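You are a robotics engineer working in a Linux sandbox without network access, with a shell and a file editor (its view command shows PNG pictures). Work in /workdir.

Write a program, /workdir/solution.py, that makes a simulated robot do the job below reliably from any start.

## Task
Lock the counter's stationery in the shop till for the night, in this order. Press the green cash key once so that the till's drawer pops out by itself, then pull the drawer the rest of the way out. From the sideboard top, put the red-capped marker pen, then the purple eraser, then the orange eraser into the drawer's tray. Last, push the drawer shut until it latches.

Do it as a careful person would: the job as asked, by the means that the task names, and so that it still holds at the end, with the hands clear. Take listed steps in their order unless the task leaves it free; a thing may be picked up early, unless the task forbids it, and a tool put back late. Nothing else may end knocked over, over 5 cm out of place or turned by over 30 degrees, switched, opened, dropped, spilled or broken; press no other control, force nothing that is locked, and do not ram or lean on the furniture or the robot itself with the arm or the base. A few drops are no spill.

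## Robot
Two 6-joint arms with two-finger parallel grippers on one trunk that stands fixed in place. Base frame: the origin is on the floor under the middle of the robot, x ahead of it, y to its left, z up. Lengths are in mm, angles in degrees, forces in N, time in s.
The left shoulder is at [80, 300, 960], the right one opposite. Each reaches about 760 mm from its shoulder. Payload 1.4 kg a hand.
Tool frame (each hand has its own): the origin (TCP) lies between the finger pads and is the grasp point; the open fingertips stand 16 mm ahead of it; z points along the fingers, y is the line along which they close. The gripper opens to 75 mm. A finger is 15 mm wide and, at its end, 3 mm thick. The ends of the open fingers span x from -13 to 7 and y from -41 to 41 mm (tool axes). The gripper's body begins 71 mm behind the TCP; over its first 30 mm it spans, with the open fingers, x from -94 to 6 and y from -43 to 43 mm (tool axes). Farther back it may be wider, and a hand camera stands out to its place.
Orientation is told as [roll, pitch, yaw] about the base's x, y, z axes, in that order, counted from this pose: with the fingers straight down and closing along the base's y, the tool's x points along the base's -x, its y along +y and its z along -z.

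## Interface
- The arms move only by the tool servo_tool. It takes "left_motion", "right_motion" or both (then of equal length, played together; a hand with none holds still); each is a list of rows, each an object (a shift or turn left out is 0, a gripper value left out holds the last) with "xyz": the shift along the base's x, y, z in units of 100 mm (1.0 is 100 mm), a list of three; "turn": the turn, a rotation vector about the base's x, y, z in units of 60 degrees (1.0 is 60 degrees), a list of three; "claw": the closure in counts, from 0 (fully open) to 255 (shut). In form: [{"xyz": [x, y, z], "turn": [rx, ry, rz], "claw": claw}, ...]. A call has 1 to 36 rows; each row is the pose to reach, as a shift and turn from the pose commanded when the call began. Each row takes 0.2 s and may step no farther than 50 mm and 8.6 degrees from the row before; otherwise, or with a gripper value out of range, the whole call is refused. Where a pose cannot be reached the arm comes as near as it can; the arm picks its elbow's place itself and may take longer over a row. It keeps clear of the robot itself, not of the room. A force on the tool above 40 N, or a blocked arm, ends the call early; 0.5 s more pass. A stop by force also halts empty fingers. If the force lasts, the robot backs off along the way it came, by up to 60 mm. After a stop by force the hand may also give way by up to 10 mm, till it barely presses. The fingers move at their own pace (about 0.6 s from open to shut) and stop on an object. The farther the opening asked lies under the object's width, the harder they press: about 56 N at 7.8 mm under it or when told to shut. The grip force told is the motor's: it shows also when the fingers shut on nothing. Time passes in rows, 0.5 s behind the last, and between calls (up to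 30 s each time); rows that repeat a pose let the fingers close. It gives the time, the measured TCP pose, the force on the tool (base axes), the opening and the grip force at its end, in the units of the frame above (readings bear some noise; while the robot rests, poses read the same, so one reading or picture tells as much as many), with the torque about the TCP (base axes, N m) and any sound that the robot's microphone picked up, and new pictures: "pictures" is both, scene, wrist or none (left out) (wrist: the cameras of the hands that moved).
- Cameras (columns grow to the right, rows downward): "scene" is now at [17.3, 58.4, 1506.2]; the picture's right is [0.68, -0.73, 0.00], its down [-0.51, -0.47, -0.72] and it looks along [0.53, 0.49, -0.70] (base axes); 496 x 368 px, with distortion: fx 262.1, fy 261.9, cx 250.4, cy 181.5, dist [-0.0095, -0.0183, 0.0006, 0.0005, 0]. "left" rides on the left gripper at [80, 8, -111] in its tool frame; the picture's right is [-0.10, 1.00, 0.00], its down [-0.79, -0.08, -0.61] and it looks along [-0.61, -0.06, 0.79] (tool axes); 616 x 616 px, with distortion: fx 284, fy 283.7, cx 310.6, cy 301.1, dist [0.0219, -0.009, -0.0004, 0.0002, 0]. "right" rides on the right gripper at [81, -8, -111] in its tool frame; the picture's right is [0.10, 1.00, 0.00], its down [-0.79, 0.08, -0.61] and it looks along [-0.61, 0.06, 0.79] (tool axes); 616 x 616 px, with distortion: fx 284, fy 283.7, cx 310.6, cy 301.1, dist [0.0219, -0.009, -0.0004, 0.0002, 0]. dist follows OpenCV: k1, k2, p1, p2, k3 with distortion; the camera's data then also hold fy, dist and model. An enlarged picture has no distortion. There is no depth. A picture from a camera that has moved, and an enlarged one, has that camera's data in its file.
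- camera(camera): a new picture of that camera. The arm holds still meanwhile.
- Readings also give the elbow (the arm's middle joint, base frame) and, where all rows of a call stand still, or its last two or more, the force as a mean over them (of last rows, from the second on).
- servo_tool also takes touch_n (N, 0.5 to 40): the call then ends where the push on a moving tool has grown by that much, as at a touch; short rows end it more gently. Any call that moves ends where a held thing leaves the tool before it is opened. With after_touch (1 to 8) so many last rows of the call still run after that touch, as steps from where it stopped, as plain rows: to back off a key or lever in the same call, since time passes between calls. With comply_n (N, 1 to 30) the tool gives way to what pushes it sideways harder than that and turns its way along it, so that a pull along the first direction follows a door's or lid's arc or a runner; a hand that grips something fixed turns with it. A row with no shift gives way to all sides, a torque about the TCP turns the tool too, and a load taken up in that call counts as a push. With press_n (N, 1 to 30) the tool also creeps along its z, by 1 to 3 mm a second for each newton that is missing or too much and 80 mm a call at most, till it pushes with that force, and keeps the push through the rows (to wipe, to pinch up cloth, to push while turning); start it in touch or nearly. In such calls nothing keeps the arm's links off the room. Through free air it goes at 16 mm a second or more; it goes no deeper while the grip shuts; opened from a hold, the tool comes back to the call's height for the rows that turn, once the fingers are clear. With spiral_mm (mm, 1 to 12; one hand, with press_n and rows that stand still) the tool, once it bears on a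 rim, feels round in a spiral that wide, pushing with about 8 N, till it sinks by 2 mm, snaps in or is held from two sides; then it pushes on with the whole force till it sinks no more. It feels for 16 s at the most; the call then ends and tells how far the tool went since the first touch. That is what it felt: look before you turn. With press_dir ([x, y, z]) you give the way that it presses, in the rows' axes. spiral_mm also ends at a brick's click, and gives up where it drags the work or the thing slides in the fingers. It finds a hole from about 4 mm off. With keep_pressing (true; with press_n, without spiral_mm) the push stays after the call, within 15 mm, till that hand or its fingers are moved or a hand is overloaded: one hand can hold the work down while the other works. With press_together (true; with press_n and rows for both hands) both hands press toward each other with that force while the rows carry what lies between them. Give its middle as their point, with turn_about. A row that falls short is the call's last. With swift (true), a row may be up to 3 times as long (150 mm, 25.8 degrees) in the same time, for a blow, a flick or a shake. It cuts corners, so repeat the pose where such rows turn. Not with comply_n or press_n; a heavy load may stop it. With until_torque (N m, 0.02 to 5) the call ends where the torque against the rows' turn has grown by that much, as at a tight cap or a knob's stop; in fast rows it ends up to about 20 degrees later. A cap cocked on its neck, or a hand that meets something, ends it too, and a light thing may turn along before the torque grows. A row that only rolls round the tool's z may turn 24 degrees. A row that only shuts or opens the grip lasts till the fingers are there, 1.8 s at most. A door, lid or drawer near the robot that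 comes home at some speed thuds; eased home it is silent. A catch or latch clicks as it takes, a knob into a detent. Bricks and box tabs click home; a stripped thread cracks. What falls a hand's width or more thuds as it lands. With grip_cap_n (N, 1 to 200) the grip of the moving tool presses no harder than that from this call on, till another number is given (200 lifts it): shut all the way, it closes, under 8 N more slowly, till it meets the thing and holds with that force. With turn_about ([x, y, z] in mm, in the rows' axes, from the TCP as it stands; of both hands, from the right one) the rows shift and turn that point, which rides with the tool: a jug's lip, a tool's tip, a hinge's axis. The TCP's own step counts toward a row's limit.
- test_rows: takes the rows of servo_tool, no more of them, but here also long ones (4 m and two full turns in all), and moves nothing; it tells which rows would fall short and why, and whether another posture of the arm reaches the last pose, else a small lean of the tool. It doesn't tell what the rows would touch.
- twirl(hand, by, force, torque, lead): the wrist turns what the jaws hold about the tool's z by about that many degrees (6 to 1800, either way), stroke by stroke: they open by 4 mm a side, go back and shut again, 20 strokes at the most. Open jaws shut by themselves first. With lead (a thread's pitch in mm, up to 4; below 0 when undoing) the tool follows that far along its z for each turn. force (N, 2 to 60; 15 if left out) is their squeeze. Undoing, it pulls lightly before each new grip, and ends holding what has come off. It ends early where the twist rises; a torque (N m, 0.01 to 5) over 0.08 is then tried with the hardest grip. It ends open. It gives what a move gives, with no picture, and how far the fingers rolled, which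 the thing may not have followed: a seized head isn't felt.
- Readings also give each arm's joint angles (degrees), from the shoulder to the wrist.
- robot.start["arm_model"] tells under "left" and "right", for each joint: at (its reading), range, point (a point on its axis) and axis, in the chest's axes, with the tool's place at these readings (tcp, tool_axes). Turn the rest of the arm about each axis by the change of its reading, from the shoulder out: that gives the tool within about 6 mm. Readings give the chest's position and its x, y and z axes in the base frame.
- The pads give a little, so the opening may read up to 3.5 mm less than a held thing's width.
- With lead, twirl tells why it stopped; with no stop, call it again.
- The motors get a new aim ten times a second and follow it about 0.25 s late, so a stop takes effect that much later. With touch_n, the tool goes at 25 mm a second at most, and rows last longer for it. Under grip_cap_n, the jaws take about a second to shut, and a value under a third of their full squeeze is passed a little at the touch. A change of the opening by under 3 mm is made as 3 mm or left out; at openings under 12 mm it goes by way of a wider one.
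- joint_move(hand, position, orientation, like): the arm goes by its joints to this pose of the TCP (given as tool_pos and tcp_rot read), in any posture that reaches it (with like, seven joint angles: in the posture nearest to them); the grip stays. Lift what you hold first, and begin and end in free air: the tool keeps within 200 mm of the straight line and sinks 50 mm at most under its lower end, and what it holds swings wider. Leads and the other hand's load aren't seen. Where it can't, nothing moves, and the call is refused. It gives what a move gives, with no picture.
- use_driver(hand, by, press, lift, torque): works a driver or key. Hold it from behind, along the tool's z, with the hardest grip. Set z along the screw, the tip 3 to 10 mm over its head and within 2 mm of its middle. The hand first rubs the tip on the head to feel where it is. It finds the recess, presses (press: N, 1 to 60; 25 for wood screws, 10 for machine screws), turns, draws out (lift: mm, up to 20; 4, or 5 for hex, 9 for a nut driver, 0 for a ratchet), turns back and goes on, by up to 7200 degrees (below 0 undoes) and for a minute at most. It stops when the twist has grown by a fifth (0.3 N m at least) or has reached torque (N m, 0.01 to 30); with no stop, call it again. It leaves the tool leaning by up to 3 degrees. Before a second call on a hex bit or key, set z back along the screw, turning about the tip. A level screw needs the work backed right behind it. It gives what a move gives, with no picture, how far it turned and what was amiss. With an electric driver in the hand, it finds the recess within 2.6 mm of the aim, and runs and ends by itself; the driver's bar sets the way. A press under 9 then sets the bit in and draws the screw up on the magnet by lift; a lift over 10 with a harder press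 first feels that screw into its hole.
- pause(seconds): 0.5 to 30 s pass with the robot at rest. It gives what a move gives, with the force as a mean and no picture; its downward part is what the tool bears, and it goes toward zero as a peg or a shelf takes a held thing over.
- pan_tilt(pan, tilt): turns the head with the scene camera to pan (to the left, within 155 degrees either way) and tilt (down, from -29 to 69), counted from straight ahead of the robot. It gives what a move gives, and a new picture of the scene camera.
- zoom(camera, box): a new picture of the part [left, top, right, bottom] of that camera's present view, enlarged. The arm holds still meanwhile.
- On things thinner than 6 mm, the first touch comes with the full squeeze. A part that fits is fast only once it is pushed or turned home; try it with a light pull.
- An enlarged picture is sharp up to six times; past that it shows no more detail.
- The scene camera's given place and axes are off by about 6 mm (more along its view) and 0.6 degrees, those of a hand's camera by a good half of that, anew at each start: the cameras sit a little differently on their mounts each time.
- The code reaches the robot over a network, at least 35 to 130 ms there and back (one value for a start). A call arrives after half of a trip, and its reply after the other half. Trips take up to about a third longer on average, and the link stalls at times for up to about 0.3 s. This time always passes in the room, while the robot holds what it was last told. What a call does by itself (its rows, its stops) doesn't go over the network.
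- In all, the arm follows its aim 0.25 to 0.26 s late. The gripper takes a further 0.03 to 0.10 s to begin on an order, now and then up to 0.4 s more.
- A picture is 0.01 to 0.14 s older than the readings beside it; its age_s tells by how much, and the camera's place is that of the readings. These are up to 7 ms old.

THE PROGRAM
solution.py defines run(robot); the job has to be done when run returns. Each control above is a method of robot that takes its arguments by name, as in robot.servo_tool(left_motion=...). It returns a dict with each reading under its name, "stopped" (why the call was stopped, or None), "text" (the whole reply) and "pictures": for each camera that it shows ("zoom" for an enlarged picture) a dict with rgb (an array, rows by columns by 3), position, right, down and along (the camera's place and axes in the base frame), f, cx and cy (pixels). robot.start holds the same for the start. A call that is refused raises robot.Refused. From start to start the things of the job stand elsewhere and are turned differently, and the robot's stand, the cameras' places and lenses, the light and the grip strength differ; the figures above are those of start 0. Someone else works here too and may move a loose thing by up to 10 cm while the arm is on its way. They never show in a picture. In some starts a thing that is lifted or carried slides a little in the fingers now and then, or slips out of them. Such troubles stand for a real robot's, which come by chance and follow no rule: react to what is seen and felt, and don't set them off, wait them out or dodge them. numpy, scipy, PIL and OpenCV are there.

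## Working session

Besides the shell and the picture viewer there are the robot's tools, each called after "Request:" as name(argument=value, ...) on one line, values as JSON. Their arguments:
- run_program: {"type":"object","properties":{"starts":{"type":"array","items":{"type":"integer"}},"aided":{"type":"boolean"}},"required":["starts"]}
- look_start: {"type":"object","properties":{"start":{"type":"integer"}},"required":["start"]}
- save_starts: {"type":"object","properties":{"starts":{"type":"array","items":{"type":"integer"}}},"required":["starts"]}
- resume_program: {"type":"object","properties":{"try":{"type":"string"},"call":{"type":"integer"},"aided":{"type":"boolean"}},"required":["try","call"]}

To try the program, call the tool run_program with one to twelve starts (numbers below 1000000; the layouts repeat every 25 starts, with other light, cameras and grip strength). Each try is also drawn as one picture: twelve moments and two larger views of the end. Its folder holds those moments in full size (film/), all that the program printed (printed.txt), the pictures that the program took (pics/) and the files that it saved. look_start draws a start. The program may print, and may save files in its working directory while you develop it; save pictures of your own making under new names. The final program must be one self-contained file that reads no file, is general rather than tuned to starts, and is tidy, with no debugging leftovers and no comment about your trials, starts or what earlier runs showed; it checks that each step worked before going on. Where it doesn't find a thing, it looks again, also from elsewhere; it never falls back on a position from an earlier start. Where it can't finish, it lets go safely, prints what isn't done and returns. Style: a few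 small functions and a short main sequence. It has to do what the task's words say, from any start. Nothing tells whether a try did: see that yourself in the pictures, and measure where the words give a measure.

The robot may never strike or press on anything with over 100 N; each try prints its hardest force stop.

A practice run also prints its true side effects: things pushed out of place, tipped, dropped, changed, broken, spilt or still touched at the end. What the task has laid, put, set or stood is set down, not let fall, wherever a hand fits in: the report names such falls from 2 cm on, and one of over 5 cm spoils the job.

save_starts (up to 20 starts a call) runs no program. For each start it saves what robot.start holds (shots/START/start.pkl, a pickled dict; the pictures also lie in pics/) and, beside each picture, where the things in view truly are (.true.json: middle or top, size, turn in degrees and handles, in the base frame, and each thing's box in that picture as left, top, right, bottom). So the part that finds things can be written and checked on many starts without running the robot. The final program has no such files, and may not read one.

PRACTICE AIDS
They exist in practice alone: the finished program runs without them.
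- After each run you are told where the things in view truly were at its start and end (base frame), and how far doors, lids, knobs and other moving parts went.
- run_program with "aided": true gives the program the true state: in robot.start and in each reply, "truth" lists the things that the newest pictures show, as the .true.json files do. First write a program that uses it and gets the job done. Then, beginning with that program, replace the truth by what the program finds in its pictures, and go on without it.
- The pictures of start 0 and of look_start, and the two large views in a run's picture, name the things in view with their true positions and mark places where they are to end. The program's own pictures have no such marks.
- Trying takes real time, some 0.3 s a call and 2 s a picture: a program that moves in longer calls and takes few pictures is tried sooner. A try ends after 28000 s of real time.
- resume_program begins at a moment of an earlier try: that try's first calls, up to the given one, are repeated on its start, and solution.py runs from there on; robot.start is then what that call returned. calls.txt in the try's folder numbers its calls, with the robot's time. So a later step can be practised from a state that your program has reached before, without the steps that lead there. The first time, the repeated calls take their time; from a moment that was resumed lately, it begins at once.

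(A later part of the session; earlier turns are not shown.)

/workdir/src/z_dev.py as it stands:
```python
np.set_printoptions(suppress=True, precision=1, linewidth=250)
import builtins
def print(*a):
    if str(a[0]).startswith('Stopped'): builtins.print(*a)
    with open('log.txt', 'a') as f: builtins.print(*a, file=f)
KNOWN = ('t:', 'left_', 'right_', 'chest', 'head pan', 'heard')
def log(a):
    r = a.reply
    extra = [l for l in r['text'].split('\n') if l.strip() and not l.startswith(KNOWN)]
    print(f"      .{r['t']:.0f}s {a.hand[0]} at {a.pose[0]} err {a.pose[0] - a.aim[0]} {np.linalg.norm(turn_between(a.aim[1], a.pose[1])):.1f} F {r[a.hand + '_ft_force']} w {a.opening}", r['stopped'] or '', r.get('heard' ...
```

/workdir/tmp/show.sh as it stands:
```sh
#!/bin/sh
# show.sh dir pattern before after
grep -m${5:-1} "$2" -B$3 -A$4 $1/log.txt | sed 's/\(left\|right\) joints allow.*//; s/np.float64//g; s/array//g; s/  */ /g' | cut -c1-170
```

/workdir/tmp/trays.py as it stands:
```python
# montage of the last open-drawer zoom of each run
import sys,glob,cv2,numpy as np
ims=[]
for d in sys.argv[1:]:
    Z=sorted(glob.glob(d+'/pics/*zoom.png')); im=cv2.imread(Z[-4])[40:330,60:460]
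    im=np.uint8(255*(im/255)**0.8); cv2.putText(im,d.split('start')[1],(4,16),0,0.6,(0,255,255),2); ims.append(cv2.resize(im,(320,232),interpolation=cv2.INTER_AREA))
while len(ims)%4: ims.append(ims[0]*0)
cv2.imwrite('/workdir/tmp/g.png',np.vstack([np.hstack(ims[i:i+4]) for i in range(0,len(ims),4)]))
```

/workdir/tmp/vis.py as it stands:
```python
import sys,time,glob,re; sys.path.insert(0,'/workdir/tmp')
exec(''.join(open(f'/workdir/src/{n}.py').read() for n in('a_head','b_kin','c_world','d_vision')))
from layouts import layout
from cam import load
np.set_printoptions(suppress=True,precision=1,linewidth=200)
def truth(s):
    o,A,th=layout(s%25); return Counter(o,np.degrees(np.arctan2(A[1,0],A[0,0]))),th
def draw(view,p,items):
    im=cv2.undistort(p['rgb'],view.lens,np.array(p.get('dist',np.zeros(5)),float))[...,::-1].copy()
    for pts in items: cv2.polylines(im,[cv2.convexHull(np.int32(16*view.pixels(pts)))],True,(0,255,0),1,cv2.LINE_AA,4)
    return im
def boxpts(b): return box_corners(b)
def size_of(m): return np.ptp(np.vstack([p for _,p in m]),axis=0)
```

View /workdir/tmp/g.png

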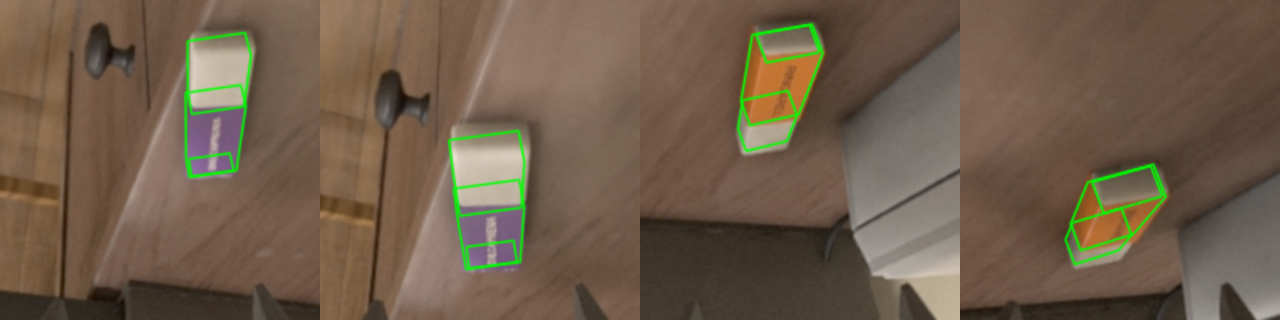

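Request:
run_program(starts=[318,319,321,322,323,345,349,350])

```text
start 318: the program ran to its end; ended at 307 s after 209 calls; force stops 0; side effects: none; picture: runs/014_start318/film.png
truly, at the start (base frame, mm): cash till key middle [660.0, -82.0, 934.0], slid to -0.0 (shut 0.0, open 4.0); till drawer middle [676.0, 30.0, 832.0], slid to 0.0 (shut 0.0, open 150.0); marker pen middle [569.0, 351.0, 809.0], turned -94.0 degrees; till coin tray top [617.0, 30.0, 816.0], turned -90.0 degrees; eraser middle [672.0, 368.0, 806.0], turned -95.0 degrees; eraser middle [669.0, 290.0, 806.0], turned -81.0 degrees; bag of carded red buttons middle [570.0, -475.0, 765.0], turned -86.0 degrees; bag of carded blue buttons middle [505.0, -575.0, 765.0], turned -95.0 degrees; twenty pence till key middle [660.0, 142.0, 934.0], slid to -0.0 (shut 0.0, open 4.0); fifty pence till key middle [660.0, 86.0, 934.0], slid to -0.0 (shut 0.0, open 4.0); one pound fifty till key middle [660.0, 30.0, 934.0], slid to -0.0 (shut 0.0, open 4.0); clear till key middle [660.0, -26.0, 934.0], slid to -0.0 (shut 0.0, open 4.0); top sideboard drawer middle [682.0, 510.0, 630.0], slid to 0.0 (shut 0.0, open 308.0); cash box lid middle [828.0, 420.0, 876.0], turned to -0.0 degrees (shut 0.0, open 105.0)
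truly, at the end (base frame, mm): cash till key middle [660.0, -82.0, 934.0], slid to -0.0 (shut 0.0, open 4.0); till drawer middle [676.0, 30.0, 832.0], slid to -0.0 (shut 0.0, open 150.0); marker pen middle [605.0, 65.0, 825.0], turned 83.0 degrees; till coin tray top [617.0, 30.0, 816.0], turned -90.0 degrees; eraser middle [633.0, 35.0, 822.0], turned -95.0 degrees
truly, parts that move: cash till key slides from 0 (shut) to 4 (open) mm: -0 at the start, -0 to 3 on the way, -0 at the end; till drawer slides from 0 (shut) to 150 (open) mm: 0 at the start, 0 to 150 on the way, -0 at the end; twenty pence till key slides from 0 (shut) to 4 (open) mm: -0 at the start, -0 to -0 on the way, -0 at the end; fifty pence till key slides from 0 (shut) to 4 (open) mm: -0 at the start, -0 to -0 on the way, -0 at the end; one pound fifty till key slides from 0 (shut) to 4 (open) mm: -0 at the start, -0 to -0 on the way, -0 at the end; clear till key slides from 0 (shut) to 4 (open) mm: -0 at the start, -0 to -0 on the way, -0 at the end; top sideboard drawer slides from 0 (shut) to 308 (open) mm: 0 at the start, 0 to 0 on the way, 0 at the end; cash box lid turns from 0 (shut) to 105 (open) degrees: -0 at the start, -0 to -0 on the way, -0 at the end

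start 319: the program ran to its end; ended at 242 s after 178 calls; force stops 0; side effects: none; picture: runs/014_start319/film.png
truly, at the start (base frame, mm): cash till key middle [666.0, 267.0, 934.0], slid to -0.0 (shut 0.0, open 4.0); till drawer middle [598.0, 357.0, 832.0], slid to 0.0 (shut 0.0, open 150.0); marker pen middle [366.0, 476.0, 809.0], turned 7.0 degrees; till coin tray top [556.0, 316.0, 816.0], turned -45.0 degrees; eraser middle [465.0, 540.0, 806.0], turned -121.0 degrees; twenty pence till key middle [508.0, 426.0, 934.0], slid to -0.0 (shut 0.0, open 4.0); fifty pence till key middle [547.0, 386.0, 934.0], slid to -0.0 (shut 0.0, open 4.0); one pound fifty till key middle [587.0, 346.0, 934.0], slid to -0.0 (shut 0.0, open 4.0); clear till key middle [626.0, 307.0, 934.0], slid to -0.0 (shut 0.0, open 4.0); shop till middle [636.0, 396.0, 902.0], turned -45.0 degrees
truly, at the end (base frame, mm): cash till key middle [666.0, 267.0, 934.0], slid to -0.0 (shut 0.0, open 4.0); till drawer middle [598.0, 358.0, 832.0], slid to -0.0 (shut 0.0, open 150.0); till coin tray top [557.0, 316.0, 816.0], turned -45.0 degrees; eraser middle [486.0, 379.0, 822.0], turned -135.0 degrees
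truly, parts that move: cash till key slides from 0 (shut) to 4 (open) mm: -0 at the start, -0 to 4 on the way, -0 at the end; till drawer slides from 0 (shut) to 150 (open) mm: 0 at the start, 0 to 150 on the way, -0 at the end; twenty pence till key slides from 0 (shut) to 4 (open) mm: -0 at the start, -0 to -0 on the way, -0 at the end; fifty pence till key slides from 0 (shut) to 4 (open) mm: -0 at the start, -0 to -0 on the way, -0 at the end; one pound fifty till key slides from 0 (shut) to 4 (open) mm: -0 at the start, -0 to -0 on the way, -0 at the end; clear till key slides from 0 (shut) to 4 (open) mm: -0 at the start, -0 to -0 on the way, -0 at the end; cash box lid turns from 0 (shut) to 105 (open) degrees: -0 at the start, -0 to -0 on the way, -0 at the end; cash box key turns from 0 (shut) to 90 (open) degrees: 0 at the start, 0 to 0 on the way, 0 at the end

start 321: the program ran to its end; ended at 374 s after 241 calls; force stops 0; side effects: none; picture: runs/014_start321/film.png
truly, at the start (base frame, mm): cash till key middle [660.0, -182.0, 934.0], slid to -0.0 (shut 0.0, open 4.0); till drawer middle [676.0, -70.0, 832.0], slid to 0.0 (shut 0.0, open 150.0); marker pen middle [668.0, 301.0, 809.0], turned 59.0 degrees; eraser middle [573.0, 193.0, 806.0], turned 146.0 degrees; eraser middle [696.0, 182.0, 806.0], turned -137.0 degrees; coin middle [610.0, 290.0, 801.0], turned -90.0 degrees; clear till key middle [660.0, -126.0, 934.0], slid to -0.0 (shut 0.0, open 4.0); bag of carded red buttons middle [570.0, -575.0, 765.0], turned -86.0 degrees; one pound fifty till key middle [660.0, -70.0, 934.0], slid to -0.0 (shut 0.0, open 4.0); twenty pence till key middle [660.0, 42.0, 934.0], slid to -0.0 (shut 0.0, open 4.0); fifty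 pence till key middle [660.0, -14.0, 934.0], slid to -0.0 (shut 0.0, open 4.0); top sideboard drawer middle [682.0, 410.0, 630.0], slid to 0.0 (shut 0.0, open 308.0); cash box lid middle [828.0, 320.0, 876.0], turned to -0.0 degrees (shut 0.0, open 105.0); cash box middle [830.0, 320.0, 826.0], turned -90.0 degrees; shop till middle [730.0, -70.0, 902.0], turned -90.0 degrees
truly, at the end (base frame, mm): cash till key middle [660.0, -182.0, 934.0], slid to -0.0 (shut 0.0, open 4.0); till drawer middle [676.0, -70.0, 832.0], slid to -0.0 (shut 0.0, open 150.0); marker pen middle [602.0, -109.0, 825.0], turned -92.0 degrees; till coin tray top [617.0, -70.0, 816.0], turned -90.0 degrees; eraser middle [610.0, -6.0, 822.0], turned 180.0 degrees
truly, parts that move: cash till key slides from 0 (shut) to 4 (open) mm: -0 at the start, -0 to 3.6 on the way, -0 at the end; till drawer slides from 0 (shut) to 150 (open) mm: 0 at the start, 0 to 150 on the way, -0 at the end; clear till key slides from 0 (shut) to 4 (open) mm: -0 at the start, -0 to -0 on the way, -0 at the end; one pound fifty till key slides from 0 (shut) to 4 (open) mm: -0 at the start, -0 to -0 on the way, -0 at the end; twenty pence till key slides from 0 (shut) to 4 (open) mm: -0 at the start, -0 to -0 on the way, -0 at the end; fifty pence till key slides from 0 (shut) to 4 (open) mm: -0 at the start, -0 to -0 on the way, -0 at the end; top sideboard drawer slides from 0 (shut) to 308 (open) mm: 0 at the start, 0 to 0 on the way, 0 at the end; cash box lid turns from 0 (shut) to 105 (open) degrees: -0 at the start, -0 to -0 on the way, -0 at the end

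start 322: the program ran to its end; ended at 366 s after 248 calls; force stops 0; side effects: none; picture: runs/014_start322/film.png
truly, at the start (base frame, mm): cash till key middle [808.0, 126.0, 934.0], slid to -0.0 (shut 0.0, open 4.0); till drawer middle [739.0, 216.0, 832.0], slid to 0.0 (shut 0.0, open 150.0); marker pen middle [457.0, 459.0, 809.0], turned -81.0 degrees; till coin tray top [698.0, 175.0, 816.0], turned -45.0 degrees; eraser middle [450.0, 337.0, 806.0], turned 116.0 degrees; eraser middle [533.0, 293.0, 806.0], turned 40.0 degrees; coin middle [438.0, 424.0, 801.0], turned -45.0 degrees; twenty pence till key middle [649.0, 284.0, 934.0], slid to -0.0 (shut 0.0, open 4.0); cash box key middle [509.0, 536.0, 836.0], turned to 0.0 degrees (shut 0.0, open 90.0); fifty pence till key middle [689.0, 245.0, 934.0], slid to -0.0 (shut 0.0, open 4.0); cash box lid middle [571.0, 599.0, 876.0], turned to -0.0 degrees (shut 0.0, open 105.0); one pound fifty till key middle [728.0, 205.0, 934.0], slid to -0.0 (shut 0.0, open 4.0); cash box middle [573.0, 601.0, 826.0], turned -45.0 degrees; top sideboard drawer middle [404.0, 560.0, 630.0], slid to 0.0 (shut 0.0, open 308.0); clear till key middle [768.0, 165.0, 934.0], slid to -0.0 (shut 0.0, open 4.0); shop till middle [778.0, 255.0, 902.0], turned -45.0 degrees
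truly, at the end (base frame, mm): cash till key middle [808.0, 126.0, 934.0], slid to -0.0 (shut 0.0, open 4.0); till drawer middle [739.0, 216.0, 832.0], slid to 0.0 (shut 0.0, open 150.0); marker pen middle [663.0, 188.0, 826.0], turned 131.0 degrees; till coin tray top [698.0, 175.0, 816.0], turned -45.0 degrees; eraser middle [673.0, 219.0, 822.0], turned 131.0 degrees
truly, parts that move: cash till key slides from 0 (shut) to 4 (open) mm: -0 at the start, -0 to 1.2 on the way, -0 at the end; till drawer slides from 0 (shut) to 150 (open) mm: 0 at the start, 0 to 150 on the way, 0 at the end; twenty pence till key slides from 0 (shut) to 4 (open) mm: -0 at the start, -0 to -0 on the way, -0 at the end; cash box key turns from 0 (shut) to 90 (open) degrees: 0 at the start, 0 to 0 on the way, 0 at the end; fifty pence till key slides from 0 (shut) to 4 (open) mm: -0 at the start, -0 to -0 on the way, -0 at the end; cash box lid turns from 0 (shut) to 105 (open) degrees: -0 at the start, -0 to -0 on the way, -0 at the end; one pound fifty till key slides from 0 (shut) to 4 (open) mm: -0 at the start, -0 to -0 on the way, -0 at the end; top sideboard drawer slides from 0 (shut) to 308 (open) mm: 0 at the start, 0 to 0 on the way, 0 at the end

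start 323: the program ran to its end; ended at 315 s after 187 calls; force stops 0; side effects: none; picture: runs/014_start323/film.png
truly, at the start (base frame, mm): cash till key middle [610.0, -332.0, 934.0], slid to -0.0 (shut 0.0, open 4.0); till drawer middle [626.0, -220.0, 832.0], slid to 0.0 (shut 0.0, open 150.0); marker pen middle [547.0, 190.0, 809.0], turned -176.0 degrees; eraser middle [508.0, 111.0, 806.0], turned -131.0 degrees; eraser middle [654.0, 61.0, 806.0], turned -122.0 degrees; coin middle [560.0, 140.0, 801.0], turned -90.0 degrees; bag of carded red buttons middle [520.0, -725.0, 765.0], turned -86.0 degrees; bag of carded blue buttons middle [455.0, -825.0, 765.0], turned -95.0 degrees; top sideboard drawer middle [632.0, 260.0, 630.0], slid to 0.0 (shut 0.0, open 308.0); floral cotton square middle [672.0, 537.0, 801.0], its own corners [[522.0, 692.0, 801.0], [518.0, 410.0, 803.0], [804.0, 394.0, 801.0], [810.0, 677.0, 803.0]], 100% lying open; cash box lid middle [778.0, 170.0, 876.0], turned to -0.0 degrees (shut 0.0, open 105.0); cash box middle [780.0, 170.0, 826.0], turned -90.0 degrees; bag of carded green buttons middle [442.0, -965.0, 765.0], turned -76.0 degrees
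truly, at the end (base frame, mm): cash till key middle [610.0, -332.0, 934.0], slid to -0.0 (shut 0.0, open 4.0); till drawer middle [626.0, -220.0, 832.0], slid to -0.0 (shut 0.0, open 150.0); marker pen middle [549.0, -161.0, 825.0], turned 86.0 degrees; till coin tray top [567.0, -220.0, 816.0], turned -90.0 degrees; eraser middle [581.0, -172.0, 822.0], turned -97.0 degrees
truly, parts that move: cash till key slides from 0 (shut) to 4 (open) mm: -0 at the start, -0 to 4 on the way, -0 at the end; till drawer slides from 0 (shut) to 150 (open) mm: 0 at the start, 0 to 150 on the way, -0 at the end; top sideboard drawer slides from 0 (shut) to 308 (open) mm: 0 at the start, 0 to 0 on the way, 0 at the end; cash box lid turns from 0 (shut) to 105 (open) degrees: -0 at the start, -0 to -0 on the way, -0 at the end; clear till key slides from 0 (shut) to 4 (open) mm: -0 at the start, -0 to -0 on the way, -0 at the end; one pound fifty till key slides from 0 (shut) to 4 (open) mm: -0 at the start, -0 to -0 on the way, -0 at the end; sealer timer dial turns from 0 (shut) to 150 (open) degrees: 0 at the start, 0 to 0 on the way, 0 at the end; fifty pence till key slides from 0 (shut) to 4 (open) mm: -0 at the start, -0 to -0 on the way, -0 at the end

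start 345: the program ran to its end; ended at 270 s after 190 calls; force stops 0; side effects: none; picture: runs/014_start345/film.png
truly, at the start (base frame, mm): cash till key middle [666.0, 267.0, 934.0], slid to -0.0 (shut 0.0, open 4.0); till drawer middle [598.0, 357.0, 832.0], slid to 0.0 (shut 0.0, open 150.0); eraser middle [380.0, 525.0, 806.0], turned -160.0 degrees; eraser middle [527.0, 595.0, 806.0], turned 21.0 degrees; twenty pence till key middle [508.0, 426.0, 934.0], slid to -0.0 (shut 0.0, open 4.0); fifty pence till key middle [547.0, 386.0, 934.0], slid to -0.0 (shut 0.0, open 4.0); one pound fifty till key middle [587.0, 346.0, 934.0], slid to -0.0 (shut 0.0, open 4.0); clear till key middle [626.0, 307.0, 934.0], slid to -0.0 (shut 0.0, open 4.0); shop till middle [636.0, 396.0, 902.0], turned -45.0 degrees
truly, at the end (base frame, mm): cash till key middle [666.0, 267.0, 934.0], slid to -0.0 (shut 0.0, open 4.0); till drawer middle [598.0, 358.0, 832.0], slid to -0.0 (shut 0.0, open 150.0); marker pen middle [542.0, 316.0, 824.0], turned 131.0 degrees; till coin tray top [557.0, 316.0, 816.0], turned -45.0 degrees; eraser middle [481.0, 386.0, 822.0], turned 52.0 degrees
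truly, parts that move: cash till key slides from 0 (shut) to 4 (open) mm: -0 at the start, -0 to 4 on the way, -0 at the end; till drawer slides from 0 (shut) to 150 (open) mm: 0 at the start, 0 to 150 on the way, -0 at the end; twenty pence till key slides from 0 (shut) to 4 (open) mm: -0 at the start, -0 to -0 on the way, -0 at the end; fifty pence till key slides from 0 (shut) to 4 (open) mm: -0 at the start, -0 to -0 on the way, -0 at the end; one pound fifty till key slides from 0 (shut) to 4 (open) mm: -0 at the start, -0 to -0 on the way, -0 at the end; clear till key slides from 0 (shut) to 4 (open) mm: -0 at the start, -0 to -0 on the way, -0 at the end; cash box lid turns from 0 (shut) to 105 (open) degrees: -0 at the start, -0 to -0 on the way, -0 at the end; cash box key turns from 0 (shut) to 90 (open) degrees: 0 at the start, 0 to 0 on the way, 0 at the end

start 349: the program ran to its end; ended at 256 s after 182 calls; force stops 0; side effects: none; picture: runs/014_start349/film.png
truly, at the start (base frame, mm): cash till key middle [666.0, 267.0, 934.0], slid to -0.0 (shut 0.0, open 4.0); till drawer middle [598.0, 357.0, 832.0], slid to 0.0 (shut 0.0, open 150.0); eraser middle [379.0, 564.0, 806.0], turned -148.0 degrees; eraser middle [532.0, 610.0, 806.0], turned -164.0 degrees; twenty pence till key middle [508.0, 426.0, 934.0], slid to -0.0 (shut 0.0, open 4.0); fifty pence till key middle [547.0, 386.0, 934.0], slid to -0.0 (shut 0.0, open 4.0); one pound fifty till key middle [587.0, 346.0, 934.0], slid to -0.0 (shut 0.0, open 4.0); clear till key middle [626.0, 307.0, 934.0], slid to -0.0 (shut 0.0, open 4.0); shop till middle [636.0, 396.0, 902.0], turned -45.0 degrees
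truly, at the end (base frame, mm): cash till key middle [666.0, 267.0, 934.0], slid to -0.0 (shut 0.0, open 4.0); till drawer middle [598.0, 358.0, 832.0], slid to -0.0 (shut 0.0, open 150.0); till coin tray top [557.0, 316.0, 816.0], turned -45.0 degrees; eraser middle [473.0, 384.0, 822.0], turned -130.0 degrees
truly, parts that move: cash till key slides from 0 (shut) to 4 (open) mm: -0 at the start, -0 to 4 on the way, -0 at the end; till drawer slides from 0 (shut) to 150 (open) mm: 0 at the start, 0 to 150 on the way, -0 at the end; twenty pence till key slides from 0 (shut) to 4 (open) mm: -0 at the start, -0 to -0 on the way, -0 at the end; fifty pence till key slides from 0 (shut) to 4 (open) mm: -0 at the start, -0 to -0 on the way, -0 at the end; one pound fifty till key slides from 0 (shut) to 4 (open) mm: -0 at the start, -0 to -0 on the way, -0 at the end; clear till key slides from 0 (shut) to 4 (open) mm: -0 at the start, -0 to -0 on the way, -0 at the end; cash box lid turns from 0 (shut) to 105 (open) degrees: -0 at the start, -0 to -0 on the way, -0 at the end; cash box key turns from 0 (shut) to 90 (open) degrees: 0 at the start, 0 to 0 on the way, 0 at the end

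start 350: the program ran to its end; ended at 255 s after 172 calls; force stops 0; side effects: none; picture: runs/014_start350/film.png
truly, at the start (base frame, mm): cash till key middle [666.0, 267.0, 934.0], slid to -0.0 (shut 0.0, open 4.0); till drawer middle [598.0, 357.0, 832.0], slid to 0.0 (shut 0.0, open 150.0); marker pen middle [272.0, 577.0, 809.0], turned -80.0 degrees; eraser middle [476.0, 540.0, 806.0], turned -100.0 degrees; twenty pence till key middle [508.0, 426.0, 934.0], slid to -0.0 (shut 0.0, open 4.0); fifty pence till key middle [547.0, 386.0, 934.0], slid to -0.0 (shut 0.0, open 4.0); one pound fifty till key middle [587.0, 346.0, 934.0], slid to -0.0 (shut 0.0, open 4.0); clear till key middle [626.0, 307.0, 934.0], slid to -0.0 (shut 0.0, open 4.0); shop till middle [636.0, 396.0, 902.0], turned -45.0 degrees
truly, at the end (base frame, mm): cash till key middle [666.0, 267.0, 934.0], slid to -0.0 (shut 0.0, open 4.0); till drawer middle [598.0, 358.0, 832.0], slid to 0.0 (shut 0.0, open 150.0); marker pen middle [529.0, 320.0, 824.0], turned 137.0 degrees; eraser middle [525.0, 368.0, 822.0], turned 135.0 degrees
truly, parts that move: cash till key slides from 0 (shut) to 4 (open) mm: -0 at the start, -0 to 2.5 on the way, -0 at the end; till drawer slides from 0 (shut) to 150 (open) mm: 0 at the start, 0 to 150 on the way, 0 at the end; twenty pence till key slides from 0 (shut) to 4 (open) mm: -0 at the start, -0 to -0 on the way, -0 at the end; fifty pence till key slides from 0 (shut) to 4 (open) mm: -0 at the start, -0 to -0 on the way, -0 at the end; one pound fifty till key slides from 0 (shut) to 4 (open) mm: -0 at the start, -0 to -0 on the way, -0 at the end; clear till key slides from 0 (shut) to 4 (open) mm: -0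 at the start, -0 to -0 on the way, -0 at the end; cash box lid turns from 0 (shut) to 105 (open) degrees: -0 at the start, -0 to -0 on the way, -0 at the end; cash box key turns from 0 (shut) to 90 (open) degrees: 0 at the start, 0 to 0 on the way, 0 at the end
```

```bash
cd /workdir; python3 tmp/summ.py runs/014_*; python3 tmp/trays.py runs/014_*
```

```text
014_start318 D1 307s key c0.8 e(10,-16,-10)s0.8 | c0.8 e(-0,3,-12)s0.9 pr1T D102 PULL w16 D150
 mar l c1.4 h84>-97 t26>26 e(2,2,-4)s0.9 t2 w16 L7 D149 d(4,-11)z25 s0.8
 pur l c3.2 h-3>-1 t37>37 e(3,-2,-8)s0.9 t6 w61 L0 D145 d(3,-10)z22 s1.0
 ora l c3.6 h8>-4 t36>37 e(3,2,-10)s0.8 t14 w0 D145 d(175,303)z6 s0.9
 ora l c3.8 h-0>-4 t35>37 e(3,-2,-8)s0.9 t4 w61 L-2 D143 d(1,-12)z22 s0.9
 PUSH -2T D0
014_start319 D0 242s key c0.7 e(7,3,-1)s0.8 pr0T D103 PULL w16 D151
 mar l c1.3 h6>-54 t28>28 e(-4,-4,-1)s0.9 t-1 w16 L-2 D145 LOOK LOOK d(-6,2)z24 s0.9
 pur l c1.2 h70>-39 t33>29 e(-3,-5,1)s0.8 t1 w21 L-3 D145 d(1,-2)z22 s0.9
 ora l c2.8 h59>46 t28>26 e(-2,-4,1)s0.9 t0 w22 L0 D142 d(1,2)z22 s0.8
 PUSH 0T D0
014_start321 D-1 374s key c0.7 e(-3,10,-4)s0.9 | c0.7 e(-0,1,-4)s0.9 pr1T D102 PULL w16 D149
 mar l c2.4 h53>-94 t44>46 e(-2,-8,2)s0.9 t3 w15 L2 D148 d(2,1)z25 s0.8
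 pur l c5.8 h-32>0 t25>25 det1.6 e(-3,-6,-0)s0.8 t1 w21 L1 D148 d(113,269)z6 s0.9
 pur l c4.4 h-114>-2 t-20>46 e(0,-2,-2)s0.9 t5 w61 L5 D146 d(9,4)z22 s0.9
 ora l c3.7 h26>-3 t46>35 e(7,-2,-2)s0.7 t8 w21 <<283s stopped in row 5 (left hand): the held thing left the tool; >> D145 d(215,188)z6 s0.9
 ora l c2.7 h13>-1 t44>32 e(8,-4,-3)s0.8 t7 w21 L2 D144 d(-4,2)z22 s0.7
 PUSH 3T D-1
014_start322 D0 366s key c8.6 e(14,-3,-6)s0.7 | c38.5 e(-3,-8,-6)s0.6 pr5F D0 | c32.0 e(2,9,-4)s0.7 pr-0T D103 PULL w16 D151
 mar l c1.4 h98>-52 t31>31 NONE40 D151 d(245,376)z9 s0.9
 mar l c3.3 h97>-52 t40>39 e(-12,-4,-1)s0.9 t2 w18 <<171s stopped in row 5 (left hand): the held thing left the tool; >> D151 d(240,393)z9 s0.9
 mar l c3.6 h85>-52 t44>43 e(-10,-1,-3)s0.9 t1 w17 tr!0.27 L-8 D148 d(6,7)z25 s0.9
 pur l c2.7 h-64>-43 t39>48 e(-9,-16,-7)s0.6 t0 w21 L-2 D148 d(-0,1)z22 s0.9
 ora l c4.1 h-48>42 t44>41 det4.3 e(-6,-13,-8)s0.7 t2 w61 tr!0.27 L5 D145 d(-2,-9)z22 s0.9
 PUSH 10T D0
014_start323 D0 314s key c0.6 e(-21,5,7)s0.9 | c0.5 e(-0,-0,8)s1.0 pr-7T D103 PULL w16 D150
 mar l c1.9 h4>-95 t43>44 e(6,-11,2)s0.9 t3 w16 L6 D146 d(3,10)z25 s0.8
 pur r c1.2 h49>0 t35>30 e(2,-1,8)s0.8 t-6 w21 L-4 D145 d(3,-0)z22 s0.9
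 ora l c5.0 h-27>-5 t46>45 det6.2 e(2,-13,6)s0.9 t3 w61 L3 D145 d(-5,-1)z22 s0.8
 PUSH -2T D0
014_start345 D1 270s key c0.7 e(16,-3,4)s0.8 | c0.8 e(0,-0,5)s0.9 pr-0T D103 PULL w16 D151
 mar l c1.3 h45>-52 t13>12 e(-11,1,2)s0.9 t1 w16 L-2 D146 d(5,10)z25 s0.8
 pur l c1.2 h20>44 t23>25 NONE40 D146 d(98,354)z6 s0.9
 pur l c1.4 h22>-47 t16>12 e(-8,-1,2)s0.9 t-0 w21 L-1 D146 d(3,2)z22 s0.9
 ora l c8.1 h42>50 t28>29 det6.6 e(-6,3,2)s0.9 t2 w21 L-1 D142 d(-2,-3)z22 s0.8
 PUSH 7T D1
014_start349 D-1 256s key c0.7 e(4,-12,4)s0.8 | c0.8 e(-0,0,4)s0.8 pr2T D102 PULL w16 D150
 mar l c1.3 h129>-51 t12>12 e(-13,8,4)s0.9 t-3 w16 L-3 D144 d(0,7)z25 s0.6
 pur l c1.0 h33>-41 t22>22 e(-9,6,3)s0.9 t-1 w21 L1 D148 d(4,5)z22 s0.9
 ora l c16.5 h40>49 t27>25 det15.2 e(-4,6,1)s0.9 t3 w21 L0 D144 d(-6,1)z22 s0.7
 PUSH 5T D-1
014_start350 D-1 254s key c0.7 e(1,9,-7)s0.8 pr5T D102 PULL w16 D149
 mar l c1.3 h100>-45 t8>7 e(0,-11,1)s0.9 t2 w16 L-2 D144 d(1,-5)z25 s0.6
 pur l c4.8 h87>52 t5>13 det3.4 e(-2,-10,-3)s0.9 t7 w21 L0 D144 d(4,-4)z22 s0.9
 ora l c3.6 h74>45 t45>34 e(-4,-5,-4)s0.9 t3 w61 L-1 D140 d(6,3)z22 s0.9
 PUSH 3T D-1
```

View /workdir/tmp/g.png

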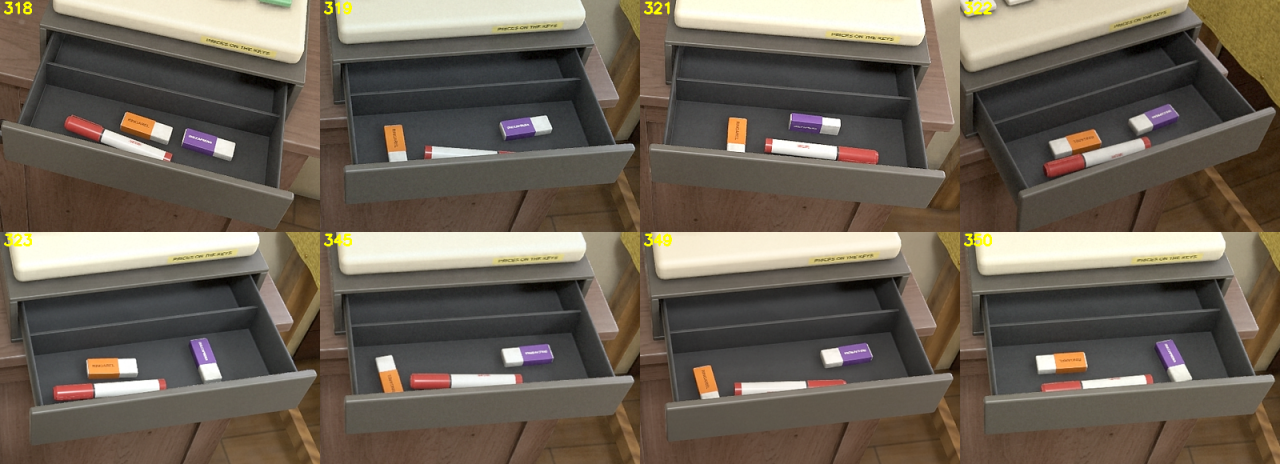

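```bash
cd /workdir && wc -l src/*.py && cat build.sh
```

```text
   80 src/a_head.py
  114 src/b_kin.py
  247 src/c_world.py
  183 src/d_vision.py
  131 src/e_arm.py
  253 src/f_job.py
   12 src/z_dev.py
 1020 total
#!/bin/sh
# dev build: with logging;  ./build.sh final : clean file
cd /workdir/src
if [ "$1" = final ]; then cat a_head.py b_kin.py c_world.py d_vision.py e_arm.py f_job.py | grep -v '#DEV' > ../solution.py
else cat a_head.py z_dev.py b_kin.py c_world.py d_vision.py e_arm.py f_job.py > ../solution.py; fi
python3 -c "import runpy; runpy.run_path('/workdir/solution.py')"
```

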